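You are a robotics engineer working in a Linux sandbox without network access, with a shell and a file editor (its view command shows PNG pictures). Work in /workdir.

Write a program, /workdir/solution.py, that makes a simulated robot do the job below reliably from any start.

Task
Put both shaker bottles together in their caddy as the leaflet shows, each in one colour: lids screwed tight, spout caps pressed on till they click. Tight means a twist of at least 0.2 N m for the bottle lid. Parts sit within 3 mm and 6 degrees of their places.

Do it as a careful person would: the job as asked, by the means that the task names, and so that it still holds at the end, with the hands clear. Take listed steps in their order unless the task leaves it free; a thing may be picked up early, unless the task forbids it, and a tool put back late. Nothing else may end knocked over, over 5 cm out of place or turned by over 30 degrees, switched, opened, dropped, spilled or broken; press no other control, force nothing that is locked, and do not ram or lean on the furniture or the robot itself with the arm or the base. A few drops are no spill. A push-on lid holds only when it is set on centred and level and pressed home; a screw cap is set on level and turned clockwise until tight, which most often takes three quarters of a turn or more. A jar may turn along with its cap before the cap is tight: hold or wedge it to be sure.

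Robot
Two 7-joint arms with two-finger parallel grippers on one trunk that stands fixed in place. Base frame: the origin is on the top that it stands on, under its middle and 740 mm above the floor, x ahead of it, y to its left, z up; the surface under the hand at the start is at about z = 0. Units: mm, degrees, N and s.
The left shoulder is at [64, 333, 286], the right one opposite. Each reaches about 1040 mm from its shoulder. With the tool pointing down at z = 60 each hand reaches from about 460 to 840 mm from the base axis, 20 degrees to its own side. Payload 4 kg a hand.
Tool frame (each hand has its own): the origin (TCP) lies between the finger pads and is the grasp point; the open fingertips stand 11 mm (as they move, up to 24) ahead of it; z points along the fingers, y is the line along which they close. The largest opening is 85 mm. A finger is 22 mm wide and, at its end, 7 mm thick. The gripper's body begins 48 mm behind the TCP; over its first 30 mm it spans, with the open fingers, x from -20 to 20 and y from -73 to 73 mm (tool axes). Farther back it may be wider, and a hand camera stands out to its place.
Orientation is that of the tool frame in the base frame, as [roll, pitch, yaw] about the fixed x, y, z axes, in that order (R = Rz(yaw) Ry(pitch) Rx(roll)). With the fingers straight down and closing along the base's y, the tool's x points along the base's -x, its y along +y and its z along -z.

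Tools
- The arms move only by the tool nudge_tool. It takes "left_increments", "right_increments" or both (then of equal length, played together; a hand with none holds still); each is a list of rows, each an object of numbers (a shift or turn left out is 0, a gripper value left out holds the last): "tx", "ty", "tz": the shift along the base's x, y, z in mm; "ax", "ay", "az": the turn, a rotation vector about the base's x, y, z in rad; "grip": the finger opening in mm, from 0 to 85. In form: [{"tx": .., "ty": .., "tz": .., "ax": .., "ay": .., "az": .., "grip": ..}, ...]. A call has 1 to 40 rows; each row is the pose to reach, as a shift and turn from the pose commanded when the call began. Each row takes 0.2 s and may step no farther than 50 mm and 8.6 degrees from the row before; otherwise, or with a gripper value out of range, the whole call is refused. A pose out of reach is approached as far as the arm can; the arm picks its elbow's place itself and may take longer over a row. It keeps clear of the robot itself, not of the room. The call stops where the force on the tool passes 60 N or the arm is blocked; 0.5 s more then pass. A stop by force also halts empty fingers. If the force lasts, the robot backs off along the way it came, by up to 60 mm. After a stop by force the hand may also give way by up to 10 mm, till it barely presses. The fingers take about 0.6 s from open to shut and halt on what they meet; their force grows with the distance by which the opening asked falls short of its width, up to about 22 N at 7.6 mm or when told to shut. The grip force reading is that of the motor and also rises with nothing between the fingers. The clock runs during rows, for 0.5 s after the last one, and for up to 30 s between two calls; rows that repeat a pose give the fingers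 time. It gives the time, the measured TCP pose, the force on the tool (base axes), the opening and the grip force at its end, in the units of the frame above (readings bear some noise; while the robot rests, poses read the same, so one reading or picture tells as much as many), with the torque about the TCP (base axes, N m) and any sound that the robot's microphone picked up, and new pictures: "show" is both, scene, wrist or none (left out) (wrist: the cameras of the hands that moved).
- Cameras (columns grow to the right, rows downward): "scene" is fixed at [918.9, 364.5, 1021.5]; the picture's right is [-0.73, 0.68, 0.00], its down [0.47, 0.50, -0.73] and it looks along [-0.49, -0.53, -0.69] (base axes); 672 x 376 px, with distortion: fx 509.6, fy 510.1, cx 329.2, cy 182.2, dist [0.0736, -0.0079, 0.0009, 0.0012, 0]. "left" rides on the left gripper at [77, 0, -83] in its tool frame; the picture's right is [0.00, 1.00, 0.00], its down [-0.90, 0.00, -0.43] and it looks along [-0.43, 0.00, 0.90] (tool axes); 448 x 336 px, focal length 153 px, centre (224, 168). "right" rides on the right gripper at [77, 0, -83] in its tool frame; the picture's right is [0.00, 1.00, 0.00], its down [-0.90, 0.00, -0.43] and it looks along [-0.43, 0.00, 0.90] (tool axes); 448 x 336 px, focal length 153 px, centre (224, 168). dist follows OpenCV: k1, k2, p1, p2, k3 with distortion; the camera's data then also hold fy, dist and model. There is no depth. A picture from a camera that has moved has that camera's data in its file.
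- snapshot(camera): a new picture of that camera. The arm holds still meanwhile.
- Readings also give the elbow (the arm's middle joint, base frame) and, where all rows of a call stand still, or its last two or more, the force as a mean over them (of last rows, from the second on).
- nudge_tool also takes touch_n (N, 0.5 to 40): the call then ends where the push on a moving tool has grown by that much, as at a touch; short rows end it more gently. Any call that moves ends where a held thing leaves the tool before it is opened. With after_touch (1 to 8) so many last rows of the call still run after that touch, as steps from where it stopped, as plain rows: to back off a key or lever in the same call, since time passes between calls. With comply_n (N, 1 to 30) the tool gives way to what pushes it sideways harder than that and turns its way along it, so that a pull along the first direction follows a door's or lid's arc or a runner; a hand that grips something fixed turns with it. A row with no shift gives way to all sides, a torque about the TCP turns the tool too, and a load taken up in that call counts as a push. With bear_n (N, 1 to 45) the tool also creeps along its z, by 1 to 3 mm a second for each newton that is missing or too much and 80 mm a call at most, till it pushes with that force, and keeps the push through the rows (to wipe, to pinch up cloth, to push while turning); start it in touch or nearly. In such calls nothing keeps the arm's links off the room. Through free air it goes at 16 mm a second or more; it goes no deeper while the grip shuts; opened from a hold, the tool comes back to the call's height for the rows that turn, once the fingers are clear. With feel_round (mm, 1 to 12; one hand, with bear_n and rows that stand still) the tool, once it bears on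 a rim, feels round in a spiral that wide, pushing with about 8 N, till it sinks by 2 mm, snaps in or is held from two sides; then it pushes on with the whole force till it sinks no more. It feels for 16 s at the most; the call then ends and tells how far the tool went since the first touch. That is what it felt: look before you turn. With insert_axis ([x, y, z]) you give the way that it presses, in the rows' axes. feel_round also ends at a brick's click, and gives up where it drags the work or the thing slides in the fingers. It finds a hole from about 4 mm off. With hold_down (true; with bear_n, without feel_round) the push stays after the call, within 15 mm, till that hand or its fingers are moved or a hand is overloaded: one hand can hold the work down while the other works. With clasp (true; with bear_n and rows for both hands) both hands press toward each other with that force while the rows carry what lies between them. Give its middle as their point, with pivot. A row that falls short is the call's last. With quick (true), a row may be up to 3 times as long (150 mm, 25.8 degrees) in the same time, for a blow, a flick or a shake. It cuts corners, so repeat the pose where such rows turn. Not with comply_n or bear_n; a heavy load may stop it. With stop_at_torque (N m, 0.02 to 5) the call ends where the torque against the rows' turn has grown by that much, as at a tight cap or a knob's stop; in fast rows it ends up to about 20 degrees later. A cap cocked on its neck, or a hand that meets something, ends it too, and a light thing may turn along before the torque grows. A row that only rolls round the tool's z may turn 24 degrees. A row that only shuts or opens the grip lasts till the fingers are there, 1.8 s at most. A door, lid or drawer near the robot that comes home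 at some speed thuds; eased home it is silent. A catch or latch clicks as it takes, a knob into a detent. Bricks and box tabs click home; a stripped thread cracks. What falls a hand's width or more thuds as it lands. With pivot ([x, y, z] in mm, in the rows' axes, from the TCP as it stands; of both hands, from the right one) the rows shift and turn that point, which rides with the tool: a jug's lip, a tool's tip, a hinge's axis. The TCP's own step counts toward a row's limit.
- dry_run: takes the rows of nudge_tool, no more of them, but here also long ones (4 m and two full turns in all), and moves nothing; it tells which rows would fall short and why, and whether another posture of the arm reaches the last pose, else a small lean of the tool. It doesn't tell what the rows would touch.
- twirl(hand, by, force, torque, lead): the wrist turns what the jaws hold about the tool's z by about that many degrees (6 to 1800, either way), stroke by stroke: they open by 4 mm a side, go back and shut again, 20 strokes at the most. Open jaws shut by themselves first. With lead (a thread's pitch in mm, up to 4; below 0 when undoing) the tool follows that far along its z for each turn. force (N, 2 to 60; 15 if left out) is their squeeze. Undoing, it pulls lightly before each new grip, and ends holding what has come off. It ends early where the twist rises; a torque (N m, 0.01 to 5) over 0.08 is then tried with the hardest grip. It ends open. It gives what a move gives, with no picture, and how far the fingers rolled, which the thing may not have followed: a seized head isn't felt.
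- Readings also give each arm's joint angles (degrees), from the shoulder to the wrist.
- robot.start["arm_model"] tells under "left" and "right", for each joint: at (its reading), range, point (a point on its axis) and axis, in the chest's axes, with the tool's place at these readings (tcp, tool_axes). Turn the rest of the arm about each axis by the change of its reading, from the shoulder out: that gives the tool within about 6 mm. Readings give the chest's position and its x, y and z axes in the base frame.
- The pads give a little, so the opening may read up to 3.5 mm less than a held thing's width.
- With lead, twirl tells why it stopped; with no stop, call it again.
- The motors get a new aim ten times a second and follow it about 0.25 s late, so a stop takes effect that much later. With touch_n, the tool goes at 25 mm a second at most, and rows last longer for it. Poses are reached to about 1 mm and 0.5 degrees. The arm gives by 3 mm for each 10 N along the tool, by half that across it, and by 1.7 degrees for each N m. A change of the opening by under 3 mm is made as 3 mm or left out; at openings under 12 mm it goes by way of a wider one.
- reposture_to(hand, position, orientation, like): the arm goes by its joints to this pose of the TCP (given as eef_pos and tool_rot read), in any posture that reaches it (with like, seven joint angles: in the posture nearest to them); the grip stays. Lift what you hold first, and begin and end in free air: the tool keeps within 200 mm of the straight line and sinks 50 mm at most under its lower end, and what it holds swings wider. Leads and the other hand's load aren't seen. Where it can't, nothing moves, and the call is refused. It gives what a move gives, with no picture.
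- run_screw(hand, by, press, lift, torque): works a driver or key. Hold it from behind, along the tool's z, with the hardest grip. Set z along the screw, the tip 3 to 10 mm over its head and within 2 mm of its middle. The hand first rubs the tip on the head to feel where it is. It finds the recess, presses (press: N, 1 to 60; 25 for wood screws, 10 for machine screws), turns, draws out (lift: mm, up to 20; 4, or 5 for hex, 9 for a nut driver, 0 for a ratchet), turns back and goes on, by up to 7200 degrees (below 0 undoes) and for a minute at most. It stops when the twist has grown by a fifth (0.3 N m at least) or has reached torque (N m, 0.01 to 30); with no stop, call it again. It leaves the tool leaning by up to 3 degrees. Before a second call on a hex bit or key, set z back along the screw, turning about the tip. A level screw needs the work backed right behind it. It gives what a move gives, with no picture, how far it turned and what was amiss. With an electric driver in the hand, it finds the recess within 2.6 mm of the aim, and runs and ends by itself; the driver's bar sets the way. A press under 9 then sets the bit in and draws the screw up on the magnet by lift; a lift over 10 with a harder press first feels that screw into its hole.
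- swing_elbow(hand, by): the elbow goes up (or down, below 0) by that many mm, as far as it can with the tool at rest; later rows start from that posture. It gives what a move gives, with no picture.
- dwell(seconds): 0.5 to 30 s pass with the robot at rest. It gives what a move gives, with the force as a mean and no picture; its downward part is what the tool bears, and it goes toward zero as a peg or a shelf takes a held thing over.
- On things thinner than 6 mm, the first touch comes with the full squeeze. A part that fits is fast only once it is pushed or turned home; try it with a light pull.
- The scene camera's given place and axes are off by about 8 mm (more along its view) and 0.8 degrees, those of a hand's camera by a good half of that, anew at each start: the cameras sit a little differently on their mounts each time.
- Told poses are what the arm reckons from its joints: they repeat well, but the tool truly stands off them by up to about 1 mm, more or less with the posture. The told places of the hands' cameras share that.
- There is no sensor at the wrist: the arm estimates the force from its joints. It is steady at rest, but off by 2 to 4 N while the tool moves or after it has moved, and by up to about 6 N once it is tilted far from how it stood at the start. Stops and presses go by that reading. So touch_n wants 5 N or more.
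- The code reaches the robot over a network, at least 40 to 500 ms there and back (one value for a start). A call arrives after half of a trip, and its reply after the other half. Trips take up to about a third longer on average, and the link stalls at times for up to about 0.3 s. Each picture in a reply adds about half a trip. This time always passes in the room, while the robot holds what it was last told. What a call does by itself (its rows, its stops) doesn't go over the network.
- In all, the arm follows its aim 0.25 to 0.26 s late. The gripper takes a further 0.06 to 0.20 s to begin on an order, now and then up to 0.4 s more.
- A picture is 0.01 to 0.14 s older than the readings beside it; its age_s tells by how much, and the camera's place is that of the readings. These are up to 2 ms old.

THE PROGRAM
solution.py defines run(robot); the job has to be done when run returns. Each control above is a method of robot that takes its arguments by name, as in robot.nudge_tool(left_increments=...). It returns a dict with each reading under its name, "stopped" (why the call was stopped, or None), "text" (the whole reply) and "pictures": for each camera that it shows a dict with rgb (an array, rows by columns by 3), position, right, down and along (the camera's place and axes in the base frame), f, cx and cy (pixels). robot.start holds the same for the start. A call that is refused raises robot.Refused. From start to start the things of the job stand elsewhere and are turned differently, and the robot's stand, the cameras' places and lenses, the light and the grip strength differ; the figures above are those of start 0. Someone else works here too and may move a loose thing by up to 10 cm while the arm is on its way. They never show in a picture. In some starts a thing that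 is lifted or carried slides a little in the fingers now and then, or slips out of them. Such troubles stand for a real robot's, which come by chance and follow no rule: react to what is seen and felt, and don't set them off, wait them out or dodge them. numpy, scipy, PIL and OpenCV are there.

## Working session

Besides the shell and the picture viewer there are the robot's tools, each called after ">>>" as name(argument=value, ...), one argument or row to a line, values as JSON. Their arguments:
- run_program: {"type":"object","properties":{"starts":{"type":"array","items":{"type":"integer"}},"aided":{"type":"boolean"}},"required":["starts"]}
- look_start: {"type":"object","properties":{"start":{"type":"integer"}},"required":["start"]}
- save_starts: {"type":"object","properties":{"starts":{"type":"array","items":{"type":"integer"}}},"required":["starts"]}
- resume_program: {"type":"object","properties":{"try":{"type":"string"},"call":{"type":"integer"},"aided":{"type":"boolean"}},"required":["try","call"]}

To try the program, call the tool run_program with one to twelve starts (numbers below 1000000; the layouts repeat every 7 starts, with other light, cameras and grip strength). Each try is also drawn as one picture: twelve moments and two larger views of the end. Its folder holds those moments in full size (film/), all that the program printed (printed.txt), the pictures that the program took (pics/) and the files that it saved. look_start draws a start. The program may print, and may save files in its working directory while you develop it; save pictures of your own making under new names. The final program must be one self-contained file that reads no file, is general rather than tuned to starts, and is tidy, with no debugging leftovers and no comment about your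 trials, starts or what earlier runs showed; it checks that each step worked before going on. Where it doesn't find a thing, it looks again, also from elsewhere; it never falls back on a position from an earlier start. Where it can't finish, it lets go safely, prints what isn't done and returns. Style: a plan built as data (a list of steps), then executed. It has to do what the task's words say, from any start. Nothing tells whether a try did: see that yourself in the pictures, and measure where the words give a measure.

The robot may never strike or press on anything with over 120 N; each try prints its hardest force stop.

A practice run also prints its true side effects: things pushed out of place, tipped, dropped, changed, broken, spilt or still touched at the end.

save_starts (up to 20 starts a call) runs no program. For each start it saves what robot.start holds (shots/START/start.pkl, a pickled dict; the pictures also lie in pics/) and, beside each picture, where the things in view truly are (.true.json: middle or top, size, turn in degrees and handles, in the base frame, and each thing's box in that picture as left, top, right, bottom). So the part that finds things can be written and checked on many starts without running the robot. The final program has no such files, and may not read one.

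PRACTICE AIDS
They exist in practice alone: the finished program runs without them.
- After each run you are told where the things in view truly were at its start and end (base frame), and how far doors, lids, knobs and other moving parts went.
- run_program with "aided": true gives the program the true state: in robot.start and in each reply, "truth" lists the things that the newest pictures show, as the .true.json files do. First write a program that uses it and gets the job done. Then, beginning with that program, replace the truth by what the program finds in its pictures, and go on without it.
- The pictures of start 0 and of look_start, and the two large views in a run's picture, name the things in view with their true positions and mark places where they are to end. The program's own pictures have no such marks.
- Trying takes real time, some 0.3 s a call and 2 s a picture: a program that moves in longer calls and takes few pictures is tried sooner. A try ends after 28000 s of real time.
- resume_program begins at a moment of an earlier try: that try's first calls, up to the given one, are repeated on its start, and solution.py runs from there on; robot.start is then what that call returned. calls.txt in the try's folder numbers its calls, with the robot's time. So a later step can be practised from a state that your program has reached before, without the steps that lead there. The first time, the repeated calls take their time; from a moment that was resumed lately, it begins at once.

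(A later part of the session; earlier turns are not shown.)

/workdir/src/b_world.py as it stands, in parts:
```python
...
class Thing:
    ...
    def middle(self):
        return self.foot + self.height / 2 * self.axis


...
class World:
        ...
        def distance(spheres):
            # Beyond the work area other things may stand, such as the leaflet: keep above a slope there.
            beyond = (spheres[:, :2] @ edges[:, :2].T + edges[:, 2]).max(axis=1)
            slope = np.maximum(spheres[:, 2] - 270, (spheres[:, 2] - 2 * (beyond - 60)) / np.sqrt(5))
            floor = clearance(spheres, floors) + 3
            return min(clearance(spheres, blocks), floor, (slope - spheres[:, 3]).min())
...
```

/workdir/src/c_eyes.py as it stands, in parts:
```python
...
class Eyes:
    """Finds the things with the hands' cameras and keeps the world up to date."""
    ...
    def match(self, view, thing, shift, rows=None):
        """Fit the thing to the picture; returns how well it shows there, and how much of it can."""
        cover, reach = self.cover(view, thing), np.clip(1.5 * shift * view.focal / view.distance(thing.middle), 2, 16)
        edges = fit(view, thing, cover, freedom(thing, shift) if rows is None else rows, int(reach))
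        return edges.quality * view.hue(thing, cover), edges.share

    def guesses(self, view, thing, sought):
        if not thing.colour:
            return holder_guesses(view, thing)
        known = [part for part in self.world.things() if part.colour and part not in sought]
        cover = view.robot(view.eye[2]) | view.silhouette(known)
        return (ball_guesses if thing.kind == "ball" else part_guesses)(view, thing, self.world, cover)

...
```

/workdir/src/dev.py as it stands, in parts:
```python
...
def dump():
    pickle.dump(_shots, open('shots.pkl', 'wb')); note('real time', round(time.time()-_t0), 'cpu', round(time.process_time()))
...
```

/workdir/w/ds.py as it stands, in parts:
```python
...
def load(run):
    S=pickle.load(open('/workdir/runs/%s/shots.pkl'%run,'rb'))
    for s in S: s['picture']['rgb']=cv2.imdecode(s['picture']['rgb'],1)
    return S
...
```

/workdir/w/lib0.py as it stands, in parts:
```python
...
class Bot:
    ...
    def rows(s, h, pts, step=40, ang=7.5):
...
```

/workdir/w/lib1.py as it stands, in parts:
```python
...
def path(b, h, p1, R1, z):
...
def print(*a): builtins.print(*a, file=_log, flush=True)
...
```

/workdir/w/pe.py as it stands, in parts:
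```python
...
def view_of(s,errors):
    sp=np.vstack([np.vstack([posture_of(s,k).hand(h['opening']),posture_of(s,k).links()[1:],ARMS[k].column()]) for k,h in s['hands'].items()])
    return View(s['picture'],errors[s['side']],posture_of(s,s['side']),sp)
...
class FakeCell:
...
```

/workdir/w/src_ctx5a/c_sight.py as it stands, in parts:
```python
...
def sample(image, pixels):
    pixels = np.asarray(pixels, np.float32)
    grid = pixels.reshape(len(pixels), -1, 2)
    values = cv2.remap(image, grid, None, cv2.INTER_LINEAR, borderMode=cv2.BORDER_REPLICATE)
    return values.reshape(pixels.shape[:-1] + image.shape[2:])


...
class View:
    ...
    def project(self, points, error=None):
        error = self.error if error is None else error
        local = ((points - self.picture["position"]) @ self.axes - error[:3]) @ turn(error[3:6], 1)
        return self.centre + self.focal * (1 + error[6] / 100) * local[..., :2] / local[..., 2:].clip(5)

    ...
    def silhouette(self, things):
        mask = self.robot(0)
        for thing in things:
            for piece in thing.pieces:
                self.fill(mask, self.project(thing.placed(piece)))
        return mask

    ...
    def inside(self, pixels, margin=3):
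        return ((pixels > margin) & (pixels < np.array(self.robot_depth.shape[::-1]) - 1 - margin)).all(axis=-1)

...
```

>>> run_program(
  starts=[0,7,29,30,31,32,33,34],
  aided=true,
)

```text
start 0: the program ran to its end; ended at 1087 s after 604 calls; force stops 0; side effects: none; picture: runs/024_start0/film.png
truly, at the start (base frame, mm): bottle caddy middle [205.0, -308.0, 17.0], turned 98.0 degrees; shaker bottle middle [180.0, -595.0, 62.0], turned 90.0 degrees; mixing ball middle [290.0, -595.0, 18.0], turned 90.0 degrees; strainer grid middle [240.0, -57.0, 17.0], turned 87.0 degrees; shaker bottle middle [180.0, -685.0, 52.0], turned 90.0 degrees; mixing ball middle [290.0, -685.0, 18.0], turned 90.0 degrees; strainer grid middle [244.0, 33.0, 17.0], turned 87.0 degrees; bottle lid middle [159.0, 37.0, 22.0], turned 87.0 degrees; spout cap middle [319.0, 30.0, 12.0], turned 87.0 degrees; bottle lid middle [155.0, -53.0, 22.0], turned 87.0 degrees; spout cap middle [315.0, -60.0, 12.0], turned 87.0 degrees; bottle tray middle [230.0, -640.0, 8.0], turned 90.0 degrees; napkin middle [49.0, -957.0, 18.0], its own corners [[85.0, -911.0, 1.0], [134.0, -979.0, 15.0], [20.0, -1058.0, 1.0], [-67.0, -847.0, 1.0]], 32% lying open; bottle lid tray middle [232.0, -12.0, 8.0], turned 87.0 degrees
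truly, at the end (base frame, mm): bottle caddy middle [204.0, -308.0, 17.0], turned 98.0 degrees; shaker bottle middle [211.0, -357.0, 68.0], turned 150.0 degrees; mixing ball middle [198.0, -268.0, 29.0], turned 172.0 degrees; shaker bottle middle [197.0, -260.0, 58.0], turned -165.0 degrees; bottle lid middle [211.0, -357.0, 132.0], turned 172.0 degrees; spout cap middle [211.0, -357.0, 148.0], turned 25.0 degrees; bottle lid middle [197.0, -260.0, 112.0], turned -72.0 degrees; spout cap middle [197.0, -260.0, 128.0], turned 70.0 degrees; bottle tray middle [230.0, -640.0, 8.0], turned 90.0 degrees; napkin middle [49.0, -957.0, 18.0], its own corners [[85.0, -911.0, 1.0], [134.0, -979.0, 15.0], [20.0, -1058.0, 1.0], [-67.0, -847.0, 1.0]], 32% lying open
DONE

start 7: the program ran to its end; ended at 1120 s after 582 calls; force stops 0; side effects: none; picture: runs/024_start7/film.png
truly, at the start (base frame, mm): bottle caddy middle [205.0, -308.0, 17.0], turned 98.0 degrees; shaker bottle middle [180.0, -595.0, 62.0], turned 90.0 degrees; mixing ball middle [290.0, -595.0, 18.0], turned 90.0 degrees; strainer grid middle [240.0, -57.0, 17.0], turned 87.0 degrees; shaker bottle middle [180.0, -685.0, 52.0], turned 90.0 degrees; mixing ball middle [290.0, -685.0, 18.0], turned 90.0 degrees; strainer grid middle [244.0, 33.0, 17.0], turned 87.0 degrees; bottle lid middle [159.0, 37.0, 22.0], turned 87.0 degrees; spout cap middle [319.0, 30.0, 12.0], turned 87.0 degrees; bottle lid middle [155.0, -53.0, 22.0], turned 87.0 degrees; spout cap middle [315.0, -60.0, 12.0], turned 87.0 degrees; bottle tray middle [230.0, -640.0, 8.0], turned 90.0 degrees; napkin middle [49.0, -957.0, 18.0], its own corners [[84.0, -911.0, 1.0], [134.0, -979.0, 15.0], [20.0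, -1058.0, 1.0], [-68.0, -847.0, 1.0]], 32% lying open; bottle lid tray middle [232.0, -12.0, 8.0], turned 87.0 degrees
truly, at the end (base frame, mm): bottle caddy middle [205.0, -309.0, 17.0], turned 98.0 degrees; shaker bottle middle [213.0, -358.0, 68.0], turned 146.0 degrees; shaker bottle middle [198.0, -260.0, 58.0], turned -166.0 degrees; bottle lid middle [213.0, -358.0, 132.0], turned 177.0 degrees; spout cap middle [213.0, -358.0, 149.0], turned 26.0 degrees; bottle lid middle [198.0, -260.0, 112.0], turned -93.0 degrees; spout cap middle [198.0, -260.0, 128.0], turned 72.0 degrees; bottle tray middle [230.0, -640.0, 8.0], turned 90.0 degrees; napkin middle [49.0, -957.0, 18.0], its own corners [[84.0, -911.0, 1.0], [134.0, -979.0, 15.0], [20.0, -1058.0, 1.0], [-68.0, -847.0, 1.0]], 32% lying open
DONE

start 29: the program ran to its end; ended at 1006 s after 614 calls; force stops 0; side effects: none; picture: runs/024_start29/film.png
truly, at the start (base frame, mm): bottle caddy middle [206.0, -323.0, 17.0], turned 103.0 degrees; shaker bottle middle [180.0, -595.0, 62.0], turned 90.0 degrees; mixing ball middle [290.0, -595.0, 18.0], turned 90.0 degrees; strainer grid middle [219.0, -52.0, 17.0], turned 91.0 degrees; shaker bottle middle [180.0, -685.0, 52.0], turned 90.0 degrees; mixing ball middle [290.0, -685.0, 18.0], turned 90.0 degrees; strainer grid middle [217.0, 38.0, 17.0], turned 91.0 degrees; bottle lid middle [132.0, 37.0, 22.0], turned 91.0 degrees; spout cap middle [292.0, 40.0, 12.0], turned 91.0 degrees; bottle lid middle [134.0, -53.0, 22.0], turned 91.0 degrees; spout cap middle [294.0, -50.0, 12.0], turned 91.0 degrees; bottle tray middle [230.0, -640.0, 8.0], turned 90.0 degrees; napkin middle [49.0, -957.0, 18.0], its own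 corners [[84.0, -911.0, 1.0], [134.0, -979.0, 15.0], [20.0, -1058.0, 1.0], [-68.0, -847.0, 1.0]], 32% lying open
truly, at the end (base frame, mm): bottle caddy middle [208.0, -324.0, 17.0], turned 103.0 degrees; shaker bottle middle [220.0, -374.0, 68.0], turned 132.0 degrees; shaker bottle middle [196.0, -276.0, 58.0], turned 178.0 degrees; bottle lid middle [220.0, -374.0, 132.0], turned -179.0 degrees; spout cap middle [220.0, -374.0, 148.0], turned 16.0 degrees; bottle lid middle [196.0, -276.0, 112.0], turned -93.0 degrees; spout cap middle [196.0, -276.0, 128.0], turned 63.0 degrees; bottle tray middle [230.0, -640.0, 8.0], turned 90.0 degrees; napkin middle [49.0, -957.0, 18.0], its own corners [[84.0, -911.0, 1.0], [134.0, -979.0, 15.0], [20.0, -1058.0, 1.0], [-68.0, -847.0, 1.0]], 32% lying open
DONE

start 30: the program ran to its end; ended at 1024 s after 621 calls; force stops 0; side effects: none; picture: runs/024_start30/film.png
truly, at the start (base frame, mm): bottle caddy middle [205.0, -377.0, 17.0], turned -94.0 degrees; shaker bottle middle [229.0, -118.0, 62.0], turned -90.0 degrees; mixing ball middle [119.0, -118.0, 18.0], turned -90.0 degrees; strainer grid middle [161.0, -660.0, 17.0], turned -96.0 degrees; shaker bottle middle [229.0, -28.0, 52.0], turned -90.0 degrees; mixing ball middle [119.0, -28.0, 18.0], turned -90.0 degrees; strainer grid middle [151.0, -750.0, 17.0], turned -96.0 degrees; bottle lid middle [235.0, -759.0, 22.0], turned -96.0 degrees; spout cap middle [76.0, -741.0, 12.0], turned -96.0 degrees; bottle lid middle [245.0, -670.0, 22.0], turned -96.0 degrees; spout cap middle [86.0, -652.0, 12.0], turned -96.0 degrees; shaker leaflet middle [479.0, -355.0, 133.0], turned -85.0 degrees; bottle tray middle [179.0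, -73.0, 8.0], turned -90.0 degrees
truly, at the end (base frame, mm): bottle caddy middle [208.0, -378.0, 17.0], turned -92.0 degrees; shaker bottle middle [209.0, -328.0, 68.0], turned -110.0 degrees; shaker bottle middle [208.0, -429.0, 58.0], turned 170.0 degrees; mixing ball middle [203.0, -432.0, 29.0], turned 158.0 degrees; bottle lid middle [209.0, -328.0, 132.0], turned 152.0 degrees; spout cap middle [209.0, -328.0, 148.0], turned -7.0 degrees; bottle lid middle [208.0, -429.0, 112.0], turned 93.0 degrees; spout cap middle [208.0, -429.0, 128.0], turned -37.0 degrees; napkin middle [351.0, 257.0, 18.0], its own corners [[315.0, 211.0, 1.0], [265.0, 279.0, 15.0], [380.0, 358.0, 1.0], [467.0, 148.0, 1.0]], 32% lying open; bottle lid tray middle [166.0, -706.0, 8.0], turned -96.0 degrees
DONE

start 31: the program ran to its end; ended at 981 s after 605 calls; force stops 0; side effects: none; picture: runs/024_start31/film.png
truly, at the start (base frame, mm): bottle caddy middle [222.0, -382.0, 17.0], turned 127.0 degrees; shaker bottle middle [180.0, -595.0, 62.0], turned 90.0 degrees; mixing ball middle [290.0, -595.0, 18.0], turned 90.0 degrees; strainer grid middle [237.0, -48.0, 17.0], turned 103.0 degrees; shaker bottle middle [180.0, -685.0, 52.0], turned 90.0 degrees; mixing ball middle [290.0, -685.0, 18.0], turned 90.0 degrees; strainer grid middle [218.0, 39.0, 17.0], turned 103.0 degrees; bottle lid middle [135.0, 21.0, 22.0], turned 103.0 degrees; spout cap middle [291.0, 56.0, 12.0], turned 103.0 degrees; bottle lid middle [155.0, -67.0, 22.0], turned 103.0 degrees; spout cap middle [311.0, -32.0, 12.0], turned 103.0 degrees; bottle tray middle [230.0, -640.0, 8.0], turned 90.0 degrees; napkin middle [49.0, -957.0, 18.0], its own corners [[84.0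, -911.0, 1.0], [134.0, -979.0, 15.0], [20.0, -1058.0, 1.0], [-68.0, -847.0, 1.0]], 32% lying open; bottle lid tray middle [218.0, -7.0, 8.0], turned 103.0 degrees
truly, at the end (base frame, mm): bottle caddy middle [225.0, -381.0, 17.0], turned 128.0 degrees; shaker bottle middle [257.0, -421.0, 68.0], turned 131.0 degrees; mixing ball middle [198.0, -341.0, 29.0], turned 150.0 degrees; strainer grid middle [257.0, -421.0, 125.0], turned 6.0 degrees; shaker bottle middle [194.0, -342.0, 58.0], turned 150.0 degrees; strainer grid middle [194.0, -342.0, 105.0], turned 34.0 degrees; bottle lid middle [257.0, -421.0, 132.0], turned 175.0 degrees; spout cap middle [257.0, -421.0, 148.0], turned 13.0 degrees; bottle lid middle [194.0, -342.0, 112.0], turned -152.0 degrees; spout cap middle [194.0, -342.0, 128.0], turned 43.0 degrees; bottle tray middle [230.0, -640.0, 8.0], turned 90.0 degrees; napkin middle [49.0, -957.0, 18.0], its own corners [[84.0, -911.0, 1.0], [134.0, -979.0, 15.0], [20.0, -1058.0, 1.0], [-68.0, -847.0, 1.0]], 32% lying open
DONE

start 32: the program ran to its end; ended at 293 s after 152 calls; force stops 0; side effects: none; picture: runs/024_start32/film.png
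truly, at the start (base frame, mm): bottle caddy middle [195.0, -352.0, 17.0], turned 99.0 degrees; shaker bottle middle [172.0, -587.0, 62.0], turned 93.0 degrees; mixing ball middle [282.0, -582.0, 18.0], turned 93.0 degrees; strainer grid middle [227.0, -61.0, 17.0], turned 87.0 degrees; shaker bottle middle [176.0, -677.0, 52.0], turned 93.0 degrees; mixing ball middle [286.0, -672.0, 18.0], turned 93.0 degrees; strainer grid middle [232.0, 29.0, 17.0], turned 87.0 degrees; bottle lid middle [147.0, 33.0, 22.0], turned 87.0 degrees; spout cap middle [307.0, 24.0, 12.0], turned 87.0 degrees; bottle lid middle [143.0, -57.0, 22.0], turned 87.0 degrees; spout cap middle [302.0, -65.0, 12.0], turned 87.0 degrees; bottle tray middle [224.0, -629.0, 8.0], turned 93.0 degrees; napkin middle [49.0, -957.0, 18.0], its own corners [[84.0, -911.0, 1.0], [134.0, -979.0, 15.0], [20.0, -1058.0, 1.0], [-68.0, -847.0, 1.0]], 32% lying open
truly, at the end (base frame, mm): bottle caddy middle [195.0, -352.0, 17.0], turned 99.0 degrees; shaker bottle middle [202.0, -400.0, 68.0], turned 137.0 degrees; mixing ball middle [189.0, -301.0, 29.0], turned 153.0 degrees; strainer grid middle [227.0, -61.0, 17.0], turned 87.0 degrees; shaker bottle middle [188.0, -301.0, 58.0], turned -178.0 degrees; mixing ball middle [286.0, -672.0, 18.0], turned 93.0 degrees; strainer grid middle [232.0, 29.0, 17.0], turned 87.0 degrees; bottle lid middle [147.0, 33.0, 22.0], turned 87.0 degrees; spout cap middle [307.0, 24.0, 12.0], turned 87.0 degrees; bottle lid middle [143.0, -57.0, 22.0], turned 87.0 degrees; spout cap middle [302.0, -65.0, 12.0], turned 87.0 degrees; bottle tray middle [224.0, -629.0, 8.0], turned 93.0 degrees; napkin middle [49.0, -957.0, 18.0], its own corners [[84.0, -911.0,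 1.0], [134.0, -979.0, 15.0], [20.0, -1058.0, 1.0], [-68.0, -847.0, 1.0]], 32% lying open
install: no way to take the ball for the teal bottle
install: no way to take the ball for the teal bottle
install: no way to take the ball for the teal bottle
install: no way to take the ball for the teal bottle
install: no way to take the ball for the teal bottle
NOT DONE 4

start 33: the program ran to its end; ended at 936 s after 615 calls; force stops 0; side effects: none; picture: runs/024_start33/film.png
truly, at the start (base frame, mm): bottle caddy middle [214.0, -319.0, 17.0], turned 102.0 degrees; shaker bottle middle [230.0, -545.0, 62.0], turned 90.0 degrees; mixing ball middle [340.0, -545.0, 18.0], turned 90.0 degrees; strainer grid middle [293.0, 5.0, 17.0], turned 90.0 degrees; shaker bottle middle [230.0, -635.0, 52.0], turned 90.0 degrees; mixing ball middle [340.0, -635.0, 18.0], turned 90.0 degrees; strainer grid middle [293.0, 95.0, 17.0], turned 90.0 degrees; bottle lid middle [208.0, 94.0, 22.0], turned 90.0 degrees; spout cap middle [368.0, 95.0, 12.0], turned 90.0 degrees; bottle lid middle [208.0, 4.0, 22.0], turned 90.0 degrees; spout cap middle [368.0, 5.0, 12.0], turned 90.0 degrees; bottle tray middle [280.0, -590.0, 8.0], turned 90.0 degrees; bottle lid tray middle [283.0, 50.0, 8.0], turned 90.0 degrees
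truly, at the end (base frame, mm): bottle caddy middle [215.0, -320.0, 17.0], turned 103.0 degrees; shaker bottle middle [227.0, -370.0, 68.0], turned 130.0 degrees; mixing ball middle [202.0, -278.0, 29.0], turned 146.0 degrees; shaker bottle middle [203.0, -272.0, 58.0], turned 171.0 degrees; bottle lid middle [227.0, -370.0, 132.0], turned 174.0 degrees; spout cap middle [227.0, -370.0, 148.0], turned 15.0 degrees; bottle lid middle [203.0, -272.0, 112.0], turned -114.0 degrees; spout cap middle [203.0, -272.0, 128.0], turned 59.0 degrees; napkin middle [99.0, -907.0, 18.0], its own corners [[134.0, -861.0, 1.0], [184.0, -929.0, 15.0], [70.0, -1008.0, 1.0], [-18.0, -797.0, 1.0]], 32% lying open; bottle tray middle [280.0, -590.0, 8.0], turned 90.0 degrees
DONE

start 34: the program ran to its end; ended at 1040 s after 619 calls; force stops 0; side effects: none; picture: runs/024_start34/film.png
truly, at the start (base frame, mm): bottle caddy middle [200.0, -351.0, 17.0], turned 77.0 degrees; shaker bottle middle [172.0, -599.0, 62.0], turned 91.0 degrees; mixing ball middle [282.0, -597.0, 18.0], turned 91.0 degrees; strainer grid middle [262.0, -57.0, 17.0], turned 100.0 degrees; shaker bottle middle [173.0, -689.0, 52.0], turned 91.0 degrees; mixing ball middle [283.0, -687.0, 18.0], turned 91.0 degrees; strainer grid middle [247.0, 32.0, 17.0], turned 100.0 degrees; bottle lid middle [163.0, 17.0, 22.0], turned 100.0 degrees; spout cap middle [321.0, 44.0, 12.0], turned 100.0 degrees; bottle lid middle [179.0, -72.0, 22.0], turned 100.0 degrees; spout cap middle [336.0, -44.0, 12.0], turned 100.0 degrees; bottle tray middle [222.0, -643.0, 8.0], turned 91.0 degrees; bottle lid tray middle [245.0, -15.0, 8.0], turned 100.0 degrees; napkin middle [49.0, -957.0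, 18.0], its own corners [[84.0, -911.0, 1.0], [134.0, -979.0, 15.0], [20.0, -1058.0, 1.0], [-68.0, -847.0, 1.0]], 32% lying open
truly, at the end (base frame, mm): bottle caddy middle [200.0, -351.0, 17.0], turned 77.0 degrees; shaker bottle middle [190.0, -401.0, 68.0], turned 132.0 degrees; mixing ball middle [214.0, -300.0, 29.0], turned 133.0 degrees; shaker bottle middle [211.0, -302.0, 58.0], turned 151.0 degrees; bottle lid middle [190.0, -401.0, 132.0], turned 172.0 degrees; spout cap middle [190.0, -401.0, 148.0], turned 10.0 degrees; bottle lid middle [211.0, -302.0, 112.0], turned -88.0 degrees; spout cap middle [211.0, -302.0, 128.0], turned 85.0 degrees; bottle tray middle [222.0, -643.0, 8.0], turned 91.0 degrees; napkin middle [49.0, -957.0, 18.0], its own corners [[84.0, -911.0, 1.0], [134.0, -979.0, 15.0], [20.0, -1058.0, 1.0], [-68.0, -847.0, 1.0]], 32% lying open
DONE
```

```bash
cd /workdir && grep -v "   \. " runs/024_start32/log.txt | cut -c1-200 | head -70; cat > st.sh <<'EOF'
# summary of runs: sh st.sh 024
for d in /workdir/runs/$1_*; do echo "== $d: $(tail -1 $d/log.txt)"; grep -h "TROUBLE\|doubt\|crack\|LOOK False\|NOT DONE\|Traceback\|HEARD\|left the tool" $d/log.txt | cut -c1-200; grep " lower " $d/log.txt | grep -v "\[0. 0. 0.\]" | cut -c1-150; sed -n '/STEP 1 /,$p' $d/log.txt | grep " found "; done
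EOF
sh st.sh 024
```

```text
   0.0 #0 STEP 0 survey []
  35.1 #18 found lid tray 0.61 [218.6 -12.1   0. ] [0. 0. 1.]
  35.1 #18 found bottle tray 0.56 [ 227.3 -625.1    0. ] [0. 0. 1.]
  35.1 #18 found caddy 0.66 [ 198.3 -345.3    0. ] [0. 0. 1.]
  35.1 #18 found teal grid 0.81 [230.3 -55.    4. ] [0. 0. 1.]
  35.1 #18 found teal cap 0.78 [300.6  27.    4. ] [0. 0. 1.]
  35.1 #18 found yellow grid 0.76 [230.5  35.5   4. ] [0. 0. 1.]
  35.1 #18 found teal lid 0.73 [144.7  40.7   4. ] [0. 0. 1.]
  35.1 #18 found yellow cap 0.68 [296.5 -62.5   4. ] [0. 0. 1.]
  35.1 #18 found yellow bottle 0.62 [ 184.5 -662.     4. ] [0. 0. 1.]
  35.1 #18 found yellow lid 0.62 [145.6 -51.1   4. ] [0. 0. 1.]
  35.1 #18 found teal bottle 0.6 [ 178.9 -587.3    4. ] [0. 0. 1.]
  35.1 #18 found ball for the yellow bottle 0.48 [ 287.5 -581.6    4. ] [0. 0. 1.]
  35.1 #18 found ball for the teal bottle 0.4 [162.2 -89.    4. ] [0. 0. 1.]
  74.8 #32 calibrated left [0.28, 6.39, 10.28, -0.03, 0.14, 0.2, -0.13] 3 7 0.39
 126.5 #55 calibrated right [3.03, 1.85, -4.22, 0.14, 0.35, 0.25, -0.32] 6 11 0.24
 126.5 #55 STEP 1 install [('bottle', 'yellow')]
 139.2 #61 look yellow bottle 0.73 1.0 [0.4 0.9 0. ]
 139.2 #61 LOOK True yellow bottle err [0.8 1.1 0. ] tilt 0/0.0 
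 141.5 #63 look yellow bottle 0.63 1.0 [ 0.  -0.4  0. ]
 141.5 #63 LOOK True yellow bottle err [0.9 0.7 0. ] tilt 0/0.0 
 158.8 #71 load yellow bottle [(np.float64(0.67), [0.5, 0.2, 1.1], np.float64(-0.0)), (np.float64(0.7), [0.1, 0.1, 1.7], np.float64(-0.5)), (np.float64(0.68), [0.0, 0.0, 1.5], np.float64(-0.6))]
 158.8 #71 look caddy 0.7 0.98 [-0.1  0.1  0. ]
 158.8 #71 LOOK True caddy err [0.1 0.9 0. ] tilt 0/0.0 yaw -0.1 | HELD yellow bottle err [ 0.3 -0.2 -1. ] tilt 0/0.1
 168.2 #76 lower yellow bottle [0. 0. 0.] short -1.4
 177.0 #82 look yellow bottle 0.68 1.0 [0.8 0.7 0. ]
 177.0 #82 LOOK True yellow bottle err [ 0.1 -0.   0. ] tilt 0/0.0 
 177.0 #82 STEP 2 install [('bottle', 'teal')]
 187.5 #88 look teal bottle 0.69 1.0 [ 0.1 -0.4  0. ]
 187.5 #88 LOOK True teal bottle err [ 0.7 -0.8  0. ] tilt 0/0.0 
 189.9 #90 look teal bottle 0.68 1.0 [ 0.3 -0.   0. ]
 189.9 #90 LOOK True teal bottle err [ 1.  -0.9  0. ] tilt 0/0.0 
 202.6 #97 load teal bottle [(np.float64(0.5), [-0.6, 0.3, 0.3], np.float64(-0.0)), (np.float64(0.54), [-0.6, 0.1, 0.6], np.float64(0.1)), (np.float64(0.33), [-3.4, 0.1, 0.6], np.float64(-2.2))]
 202.6 #97 look caddy 0.6 0.7 [ 0.2 -0.3  0. ]
 202.6 #97 LOOK True caddy err [0.3 0.5 0. ] tilt 0/0.0 yaw -0.3 | HELD teal bottle err [ 0.9 -0.6 -0.3] tilt 0/0.1
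 213.2 #103 lower teal bottle [0. 0. 0.] short 0.2
 221.7 #109 look teal bottle 0.91 1.0 [-0.4  1.   0. ]
 221.7 #109 LOOK True teal bottle err [0.5 0.1 0. ] tilt 0/0.0 
 221.7 #109 STEP 3 install [('ball', 'yellow')]
 230.1 #114 look ball for the yellow bottle 0.44 1.0 [1.8 1.  0. ]
 230.1 #114 LOOK True ball for the yellow bottle err [ 1.7 -0.9  0. ] tilt /0.0 
 232.5 #116 look ball for the yellow bottle 0.59 1.0 [-2.6  1.5  0. ]
 232.5 #116 LOOK True ball for the yellow bottle err [-0.9  0.7  0. ] tilt /0.0 
 247.4 #125 load ball for the yellow bottle [(np.float64(0.81), [1.3, -0.0, 0.1], np.float64(-0.0)), (np.float64(0.85), [0.2, 0.0, 1.8], np.float64(0.0)), (np.float64(0.84), [-0.0, 0.1, 2.0], np.float
 247.4 #125 look yellow bottle 0.73 1.0 [-0. -0.  0.]
 247.4 #125 LOOK True yellow bottle err [ 0.1 -0.   0. ] tilt 0/0.0 | HELD ball for the yellow bottle err [ 0.3  0.5 -0.8] tilt /0.1
 252.8 #128 lower ball for the yellow bottle [0. 0. 0.] short -3.6
 260.5 #134 look ball for the yellow bottle 0.33 1.0 [-1.5 -2.9  0. ]
 260.5 #134 LOOK True ball for the yellow bottle err [-0.9 -0.   0. ] tilt /0.0 
 260.5 #134 STEP 4 install [('ball', 'teal')]
 269.2 #139 look ball for the teal bottle 0.34 0.73 [-3.4  4.8  0. ]
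 269.2 #139 LOOK True ball for the teal bottle err [-25.8 213.8 -11. ] tilt /0.0 
 271.6 #141 look ball for the teal bottle 0.29 0.54 [-3.3  5.7  0. ]
 271.6 #141 LOOK True ball for the teal bottle err [-29.  219.5 -11. ] tilt /0.0 
 276.6 #145 look ball for the teal bottle 0.48 0.54 [-3.4  2.   0. ]
 276.6 #145 LOOK True ball for the teal bottle err [-32.4 221.5 -11. ] tilt /0.0 
 279.0 #147 look ball for the teal bottle 0.47 0.49 [1.3 4.9 0. ]
 279.0 #147 LOOK True ball for the teal bottle err [-31.1 226.4 -11. ] tilt /0.0 
 279.0 #147 TROUBLE no way to take the ball for the teal bottle
 292.6 #152 TROUBLE no way to take the ball for the teal bottle
 292.6 #152 TROUBLE no way to take the ball for the teal bottle
 292.6 #152 TROUBLE no way to take the ball for the teal bottle
 292.6 #152 TROUBLE no way to take the ball for the teal bottle
 292.6 #152 NOT DONE
 292.6 #152 real time 255 cpu 16
== /workdir/runs/024_start0: 1087.0 #604 real time 1628 cpu 28
 668.7 #363 found teal lid 0.77 [154.7 -30.4   4. ] [0. 0. 1.]
== /workdir/runs/024_start29: 1006.4 #614 real time 1440 cpu 26
 873.3 #528 found yellow cap 0.81 [254.5  -6.9   4. ] [0. 0. 1.]
== /workdir/runs/024_start30: 1023.8 #621 real time 1477 cpu 24
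== /workdir/runs/024_start31:  980.7 #605 real time 1681 cpu 24
== /workdir/runs/024_start32:  292.6 #152 real time 255 cpu 16
 279.0 #147 TROUBLE no way to take the ball for the teal bottle
 292.6 #152 TROUBLE no way to take the ball for the teal bottle
 292.6 #152 TROUBLE no way to take the ball for the teal bottle
 292.6 #152 TROUBLE no way to take the ball for the teal bottle
 292.6 #152 TROUBLE no way to take the ball for the teal bottle
 292.6 #152 NOT DONE
== /workdir/runs/024_start33:  935.7 #613 real time 1517 cpu 27
 274.9 #164 found yellow grid 0.75 [328.7 111.4   4. ] [0. 0. 1.]
== /workdir/runs/024_start34: 1040.3 #619 real time 1434 cpu 27
 134.3 #63 doubt ball for the yellow bottle 0.0 1.0
 139.1 #67 doubt ball for the yellow bottle 0.17 1.0
 134.3 #63 found ball for the yellow bottle 0.41 [ 214.9 -523.4    0. ] [0. 0. 1.]
 134.3 #63 found yellow bottle 0.57 [ 236.2 -653.     4. ] [0. 0. 1.]
 139.1 #67 found ball for the yellow bottle 0.41 [ 284.3 -597.     4. ] [0. 0. 1.]
== /workdir/runs/024_start7: 1119.8 #582 real time 1621 cpu 27
```

```bash
cd /workdir/w && cat ds.py && cat > r2.py <<'EOF'
from pe import *
S=load('024_start32')
for i,s in enumerate(S): print(i,s['call'],s['side'],s['tag'],s['hands'][s['side']]['place'].round())
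ims=[]
for i in (0,1,2,24):
    s=S[min(i,len(S)-1)]; v=view_of(s,s['errors']); im=cv2.resize(s['picture']['rgb'],None,fx=2,fy=2,interpolation=cv2.INTER_CUBIC)
    for p,c in (((162.2,-89,18),(255,0,0)),((286,-672,18),(0,255,0))):
        q=v.project(np.array([p],float))[0]*2; cv2.circle(im,tuple(q.round().astype(int).tolist()),26,c,1)
    ims.append(im)
cv2.imwrite('a.png',np.vstack([np.hstack(ims[:2]),np.hstack(ims[2:])])[...,::-1])
EOF
python r2.py
```

```text
import pickle, cv2, numpy as np
def load(run):
    S=pickle.load(open('/workdir/runs/%s/shots.pkl'%run,'rb'))
    for s in S: s['picture']['rgb']=cv2.imdecode(s['picture']['rgb'],1)
    return S
def montage(ims,cols,path,scale=1):
    h,w=ims[0].shape[:2]; ims=[cv2.resize(i,(w,h)) for i in ims]
    while len(ims)%cols: ims.append(np.zeros_like(ims[0]))
    m=np.vstack([np.hstack(ims[i:i+cols]) for i in range(0,len(ims),cols)])
    if scale!=1: m=cv2.resize(m,None,fx=scale,fy=scale,interpolation=cv2.INTER_AREA if scale<1 else cv2.INTER_CUBIC)
    cv2.imwrite(path,m[...,::-1])
0 10 right ['survey', 'survey', 'views_round'] [ 208. -647.  330.]
1 14 right ['survey', 'survey', 'views_round'] [ 410. -331.  330.]
2 18 right ['survey', 'survey', 'views_round'] [208. -12. 331.]
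3 26 left ['survey', 'survey', 'views_of'] [233.   8. 170.]
4 29 left ['survey', 'survey', 'views_of'] [193.  -9. 170.]
5 32 left ['survey', 'survey', 'views_of'] [208.  11. 170.]
6 38 right ['survey', 'survey', 'views_of'] [ 240. -604.  171.]
7 41 right ['survey', 'survey', 'views_of'] [ 201. -625.  170.]
8 44 right ['survey', 'survey', 'views_of'] [ 216. -603.  170.]
9 49 right ['survey', 'survey', 'views_of'] [197. -17. 170.]
10 52 right ['survey', 'survey', 'views_of'] [235. -37. 170.]
11 55 right ['survey', 'survey', 'views_of'] [209. -38. 170.]
12 61 right ['stays', '_looked', 'look'] [ 177. -676.  182.]
13 63 right ['stays', '_looked', 'look'] [ 176. -676.  127.]
14 71 right ['stays', '_looked', 'look'] [ 159. -309.  174.]
15 82 right ['check_seated', '_looked', 'look'] [ 147. -311.  169.]
16 88 right ['stays', '_looked', 'look'] [ 172. -587.  199.]
17 90 right ['stays', '_looked', 'look'] [ 174. -587.  143.]
18 97 right ['stays', '_looked', 'look'] [ 176. -385.  192.]
19 109 right ['check_seated', '_looked', 'look'] [ 151. -370.  188.]
20 114 right ['stays', '_looked', 'look'] [ 285. -587.  118.]
21 116 right ['stays', '_looked', 'look'] [ 286. -586.   62.]
22 125 right ['stays', '_looked', 'look'] [ 164. -308.  203.]
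23 134 right ['check_seated', '_looked', 'look'] [ 173. -305.  186.]
24 139 right ['stays', '_looked', 'look'] [165. -86. 119.]
25 141 right ['stays', '_looked', 'look'] [162. -82.  65.]
26 145 right ['stays', '_looked', 'look'] [157. -78. 118.]
27 147 right ['stays', '_looked', 'look'] [154. -75.  64.]
```

View /workdir/w/a.png

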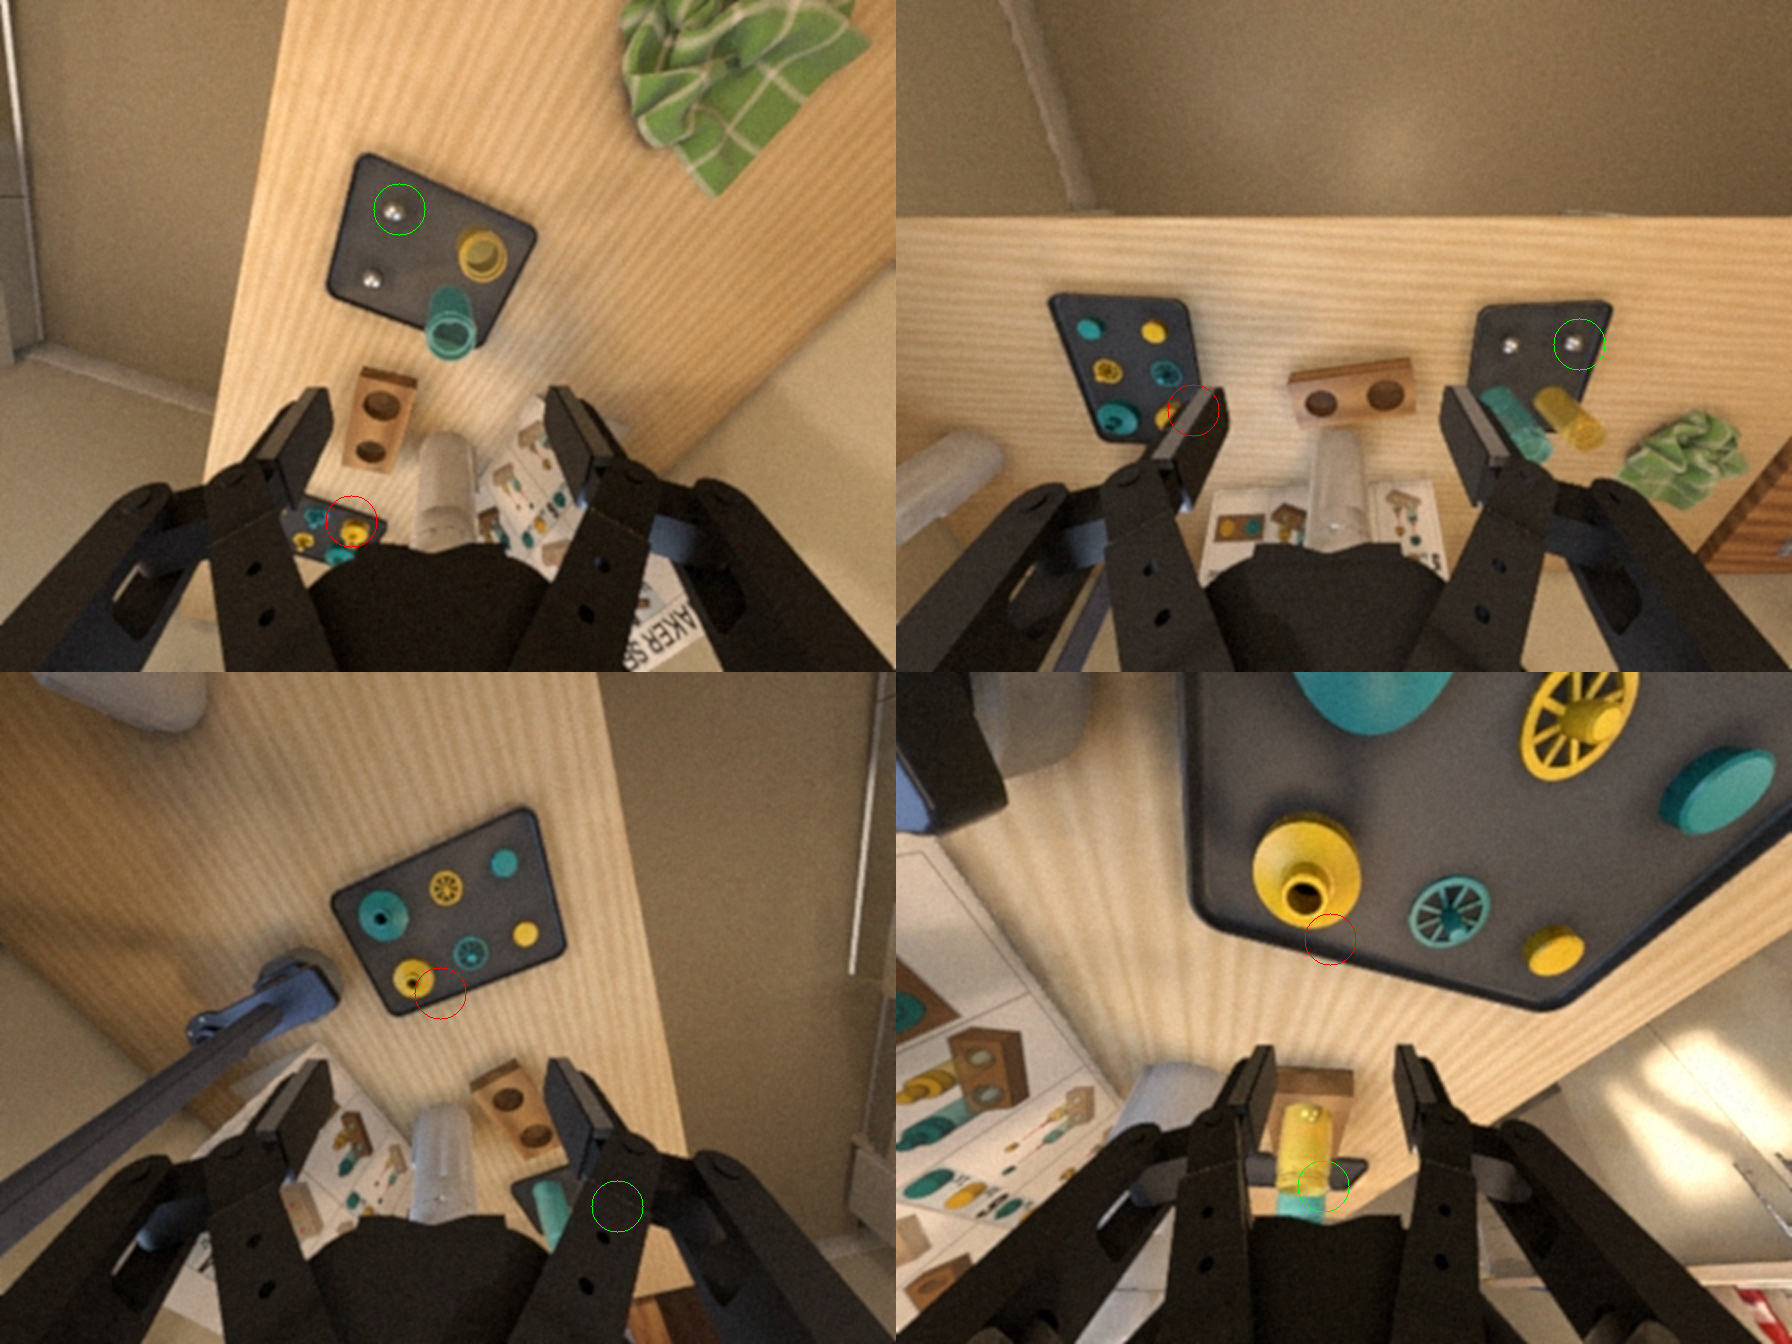

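```bash
cd /workdir/w && cat > r3.py <<'EOF'
from pe import *
import glob, os
runs=[os.path.basename(d) for d in sorted(glob.glob('/workdir/runs/02[34]_*'))]
tiles=[]; rows=[]
for run in runs:
    S=load(run); row=[]
    for i,s in enumerate(S):
        if not s['truth']: continue
        balls=[t for t in s['truth'] if t['name']=='mixing ball']
        if not balls: continue
        v=view_of(s,s['errors'])
        for t in balls:
            c=np.array(t['centre'],float); d=v.distance(c); px=v.project(c[None])
            near=s['tag'][-1]=='look' and d<200
            if not v.inside(px,20)[0] or not (near or i in (0,2,6)) or d>500: continue
            if sample(v.robot_depth,px)[0]<d and not near: continue
            r=14*153/d*2.2
            row.append(cv2.resize(cv2.getRectSubPix(s['picture']['rgb'],(int(2*r),int(2*r)),tuple(px[0].astype(float))),(80,80),interpolation=cv2.INTER_CUBIC))
    row=row[:22]+[np.zeros((80,80,3),np.uint8)]*(22-len(row[:22])); rows.append(np.hstack(row))
cv2.imwrite('a.png',np.vstack(rows)[...,::-1]); print(runs)
EOF
python r3.py
```

```text
['023_start21', '024_start0', '024_start29', '024_start30', '024_start31', '024_start32', '024_start33', '024_start34', '024_start7']
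```

View /workdir/w/a.png

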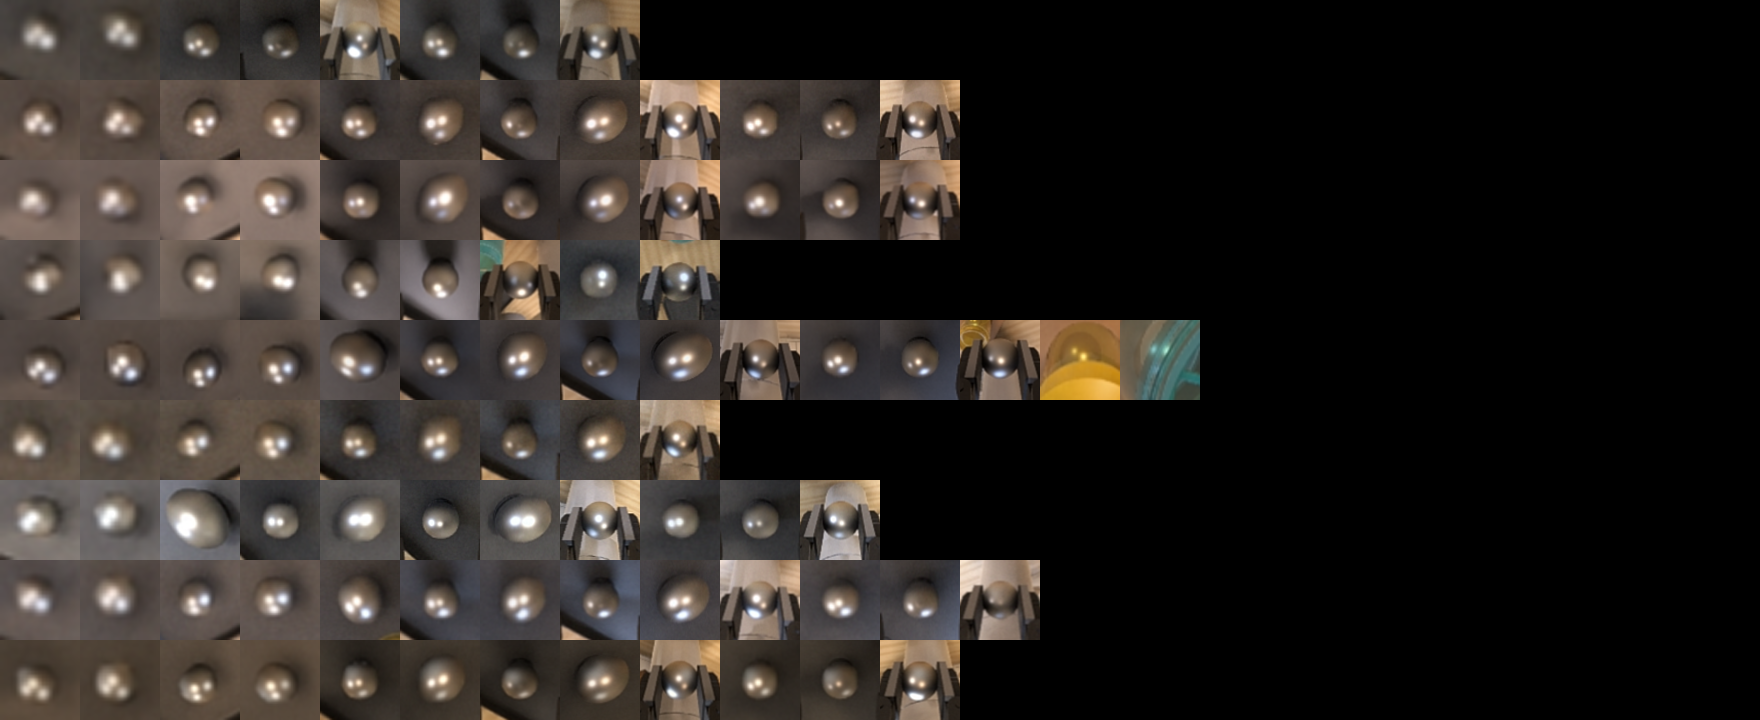

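```bash
cd /workdir/w && cat >> pe.py <<'EOF'
def eyes_at(s):
    """Eyes with the world as the program knew it at this shot"""
    c=FakeCell(); c.hands=[]; e=Eyes(c); e.errors={k:v.copy() for k,v in s['errors'].items()}; w=e.world
    for t in [w.caddy,*w.trays,*w.parts.values()]:
        if t.name in s['world']:
            f,fr,t.fitted,t.disturbed=s['world'][t.name]; t.foot,t.frame=f.copy(),fr.copy()
            if t.fitted and t.kind=='bottle': t.buried=26
    return e
EOF
cat > r4.py <<'EOF'
from pe import *
import glob, os
runs=[os.path.basename(d) for d in sorted(glob.glob('/workdir/runs/02[34]_*'))]
R=[]
for run in runs:
    S=load(run); late=next(s for s in S if s['tag'][-1]=='look')
    B=[np.array(t['centre'],float) for s in S[:8] for t in s['truth'] if t['name']=='mixing ball']
    for i,s in enumerate(S[:26]):
        if s['hands'][s['side']]['load']: continue
        e=eyes_at(s if i>3 else dict(S[3],errors=s['errors'])); v=view_of(s,e.errors); b=e.world.parts['ball','teal']; b.fitted=False
        for g in e.guesses(v,b,[p for p in e.world.parts.values() if p.kind=='ball']):
            q,sh=e.match(v,g,8)
            if sh<.5: continue
            white=v.rgb.min(axis=2)+12; own=v.silhouette([g]); rim=own>cv2.erode(own,np.ones((3,3)))
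            out=cv2.dilate(own,np.ones((3,3)))>own
            if not own.any(): continue
            pk=white[own>0].max()
            true=min(np.linalg.norm(c-g.middle) for c in B)<18
            R.append((true,q,pk/np.percentile(white[out],90),pk/white[out].max(),v.distance(g.middle),run,i,g.middle.round()))
pickle.dump(R,open('r4.pkl','wb'))
for true in (True,False):
    a=np.array([r[1:5] for r in R if r[0]==true]); print(true,len(a)); print(np.percentile(a,[0,2,10,50,90,99,100],axis=0))
for r in sorted([r for r in R if not r[0] and r[1]>.2],key=lambda r:-r[3])[:25]: print(np.round(r[1:5],2),r[5:])
print()
for r in sorted([r for r in R if r[0]],key=lambda r:r[3])[:15]: print(np.round(r[1:5],2),r[5:])
EOF
time python r4.py
```

```text
True 280
[[  0.13   1.45   0.98 119.42]
 [  0.22   1.72   1.09 124.65]
 [  0.32   1.9    1.41 145.45]
 [  0.5    2.48   1.92 239.67]
 [  0.73   3.38   2.95 414.23]
 [  0.83   4.36   3.8  564.15]
 [  0.87   4.57   3.82 577.33]]
False 2614
[[  0.     0.84   0.74 169.76]
 [  0.     1.     0.97 213.46]
 [  0.08   1.01   0.99 266.33]
 [  0.22   1.05   1.01 368.92]
 [  0.48   1.22   1.07 536.92]
 [  0.68   1.81   1.41 593.57]
 [  0.85   2.81   2.1  604.2 ]]
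[  0.5    2.56   2.1  499.87] ('024_start32', 1, array([ 288., -565.,   18.]))
[  0.3    2.81   2.05 346.09] ('023_start21', 3, array([ 287., -572.,   18.]))
[  0.63   2.26   1.99 487.32] ('024_start30', 5, array([-189.,   55.,   14.]))
[  0.26   2.38   1.61 386.49] ('024_start30', 24, array([-59., 105.,  14.]))
[  0.42   1.98   1.6  318.67] ('024_start32', 12, array([ 287., -561.,   18.]))
[  0.41   1.79   1.58 313.77] ('024_start30', 13, array([  93., -135.,   18.]))
[  0.33   2.53   1.58 467.16] ('024_start30', 24, array([-190.,  123.,   14.]))
[  0.22   2.05   1.57 501.21] ('024_start30', 24, array([-185.,  177.,   14.]))
[  0.36   1.64   1.56 384.76] ('024_start7', 4, array([-22.,   5.,  14.]))
[  0.4    1.73   1.55 274.99] ('024_start0', 13, array([ 292., -575.,   18.]))
[  0.47   1.62   1.54 512.62] ('024_start29', 23, array([ 292., -705.,   18.]))
[  0.41   1.55   1.52 277.76] ('024_start0', 13, array([ 295., -572.,   18.]))
[  0.71   1.63   1.51 466.62] ('024_start34', 25, array([-148., -232.,   14.]))
[  0.52   1.55   1.49 379.38] ('023_start21', 10, array([-10.,  -6.,  14.]))
[  0.29   1.81   1.48 403.38] ('024_start32', 0, array([ 292., -655.,   18.]))
[  0.52   1.6    1.47 563.3 ] ('024_start31', 5, array([-262.,  -15.,   14.]))
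[  0.29   1.58   1.47 501.61] ('024_start30', 4, array([ -77., -396.,   14.]))
[  0.26   1.91   1.47 169.76] ('024_start34', 23, array([ 259., -574.,   18.]))
[  0.41   1.71   1.46 313.03] ('024_start34', 12, array([ 286., -576.,   18.]))
[  0.57   1.51   1.44 562.29] ('024_start32', 11, array([-265.,   27.,   14.]))
[  0.41   1.65   1.43 229.68] ('024_start34', 15, array([ 280., -575.,   18.]))
[  0.55   1.84   1.41 343.03] ('024_start30', 12, array([  97., -133.,   18.]))
[  0.57   1.42   1.4  459.17] ('024_start30', 15, array([ 54., -82.,  14.]))
[  0.78   1.64   1.38 466.05] ('024_start34', 17, array([-163., -230.,   14.]))
[  0.46   1.85   1.37 281.34] ('024_start32', 13, array([ 282., -562.,   18.]))

[  0.64   1.58   0.98 216.46] ('024_start31', 18, array([ 283., -598.,   18.]))
[  0.61   1.74   1.   234.13] ('024_start31', 12, array([ 283., -689.,   18.]))
[  0.42   1.72   1.05 188.42] ('024_start31', 13, array([ 282., -691.,   18.]))
[  0.46   1.84   1.06 200.81] ('024_start31', 18, array([ 284., -685.,   18.]))
[  0.67   1.87   1.09 251.69] ('024_start31', 17, array([ 283., -684.,   18.]))
[  0.69   1.73   1.09 243.56] ('024_start30', 13, array([124., -27.,  18.]))
[  0.43   1.68   1.1  208.27] ('024_start32', 17, array([ 280., -669.,   18.]))
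[  0.65   1.77   1.18 253.64] ('024_start31', 16, array([ 283., -685.,   18.]))
[  0.52   1.9    1.18 260.9 ] ('024_start32', 16, array([ 280., -670.,   18.]))
[  0.65   1.45   1.18 244.81] ('024_start33', 7, array([ 334., -638.,   18.]))
[  0.35   1.71   1.19 193.12] ('024_start30', 20, array([125., -35.,  18.]))
[  0.4    1.83   1.22 204.4 ] ('024_start34', 13, array([ 285., -691.,   18.]))
[  0.64   1.72   1.23 250.3 ] ('023_start21', 17, array([ 282., -683.,   18.]))
[  0.54   2.02   1.25 209.94] ('024_start32', 13, array([ 285., -674.,   18.]))
[  0.45   1.85   1.25 210.29] ('024_start32', 13, array([ 288., -676.,   18.]))
real	0m37.756s
user	0m37.952s
sys	0m0.112s
```

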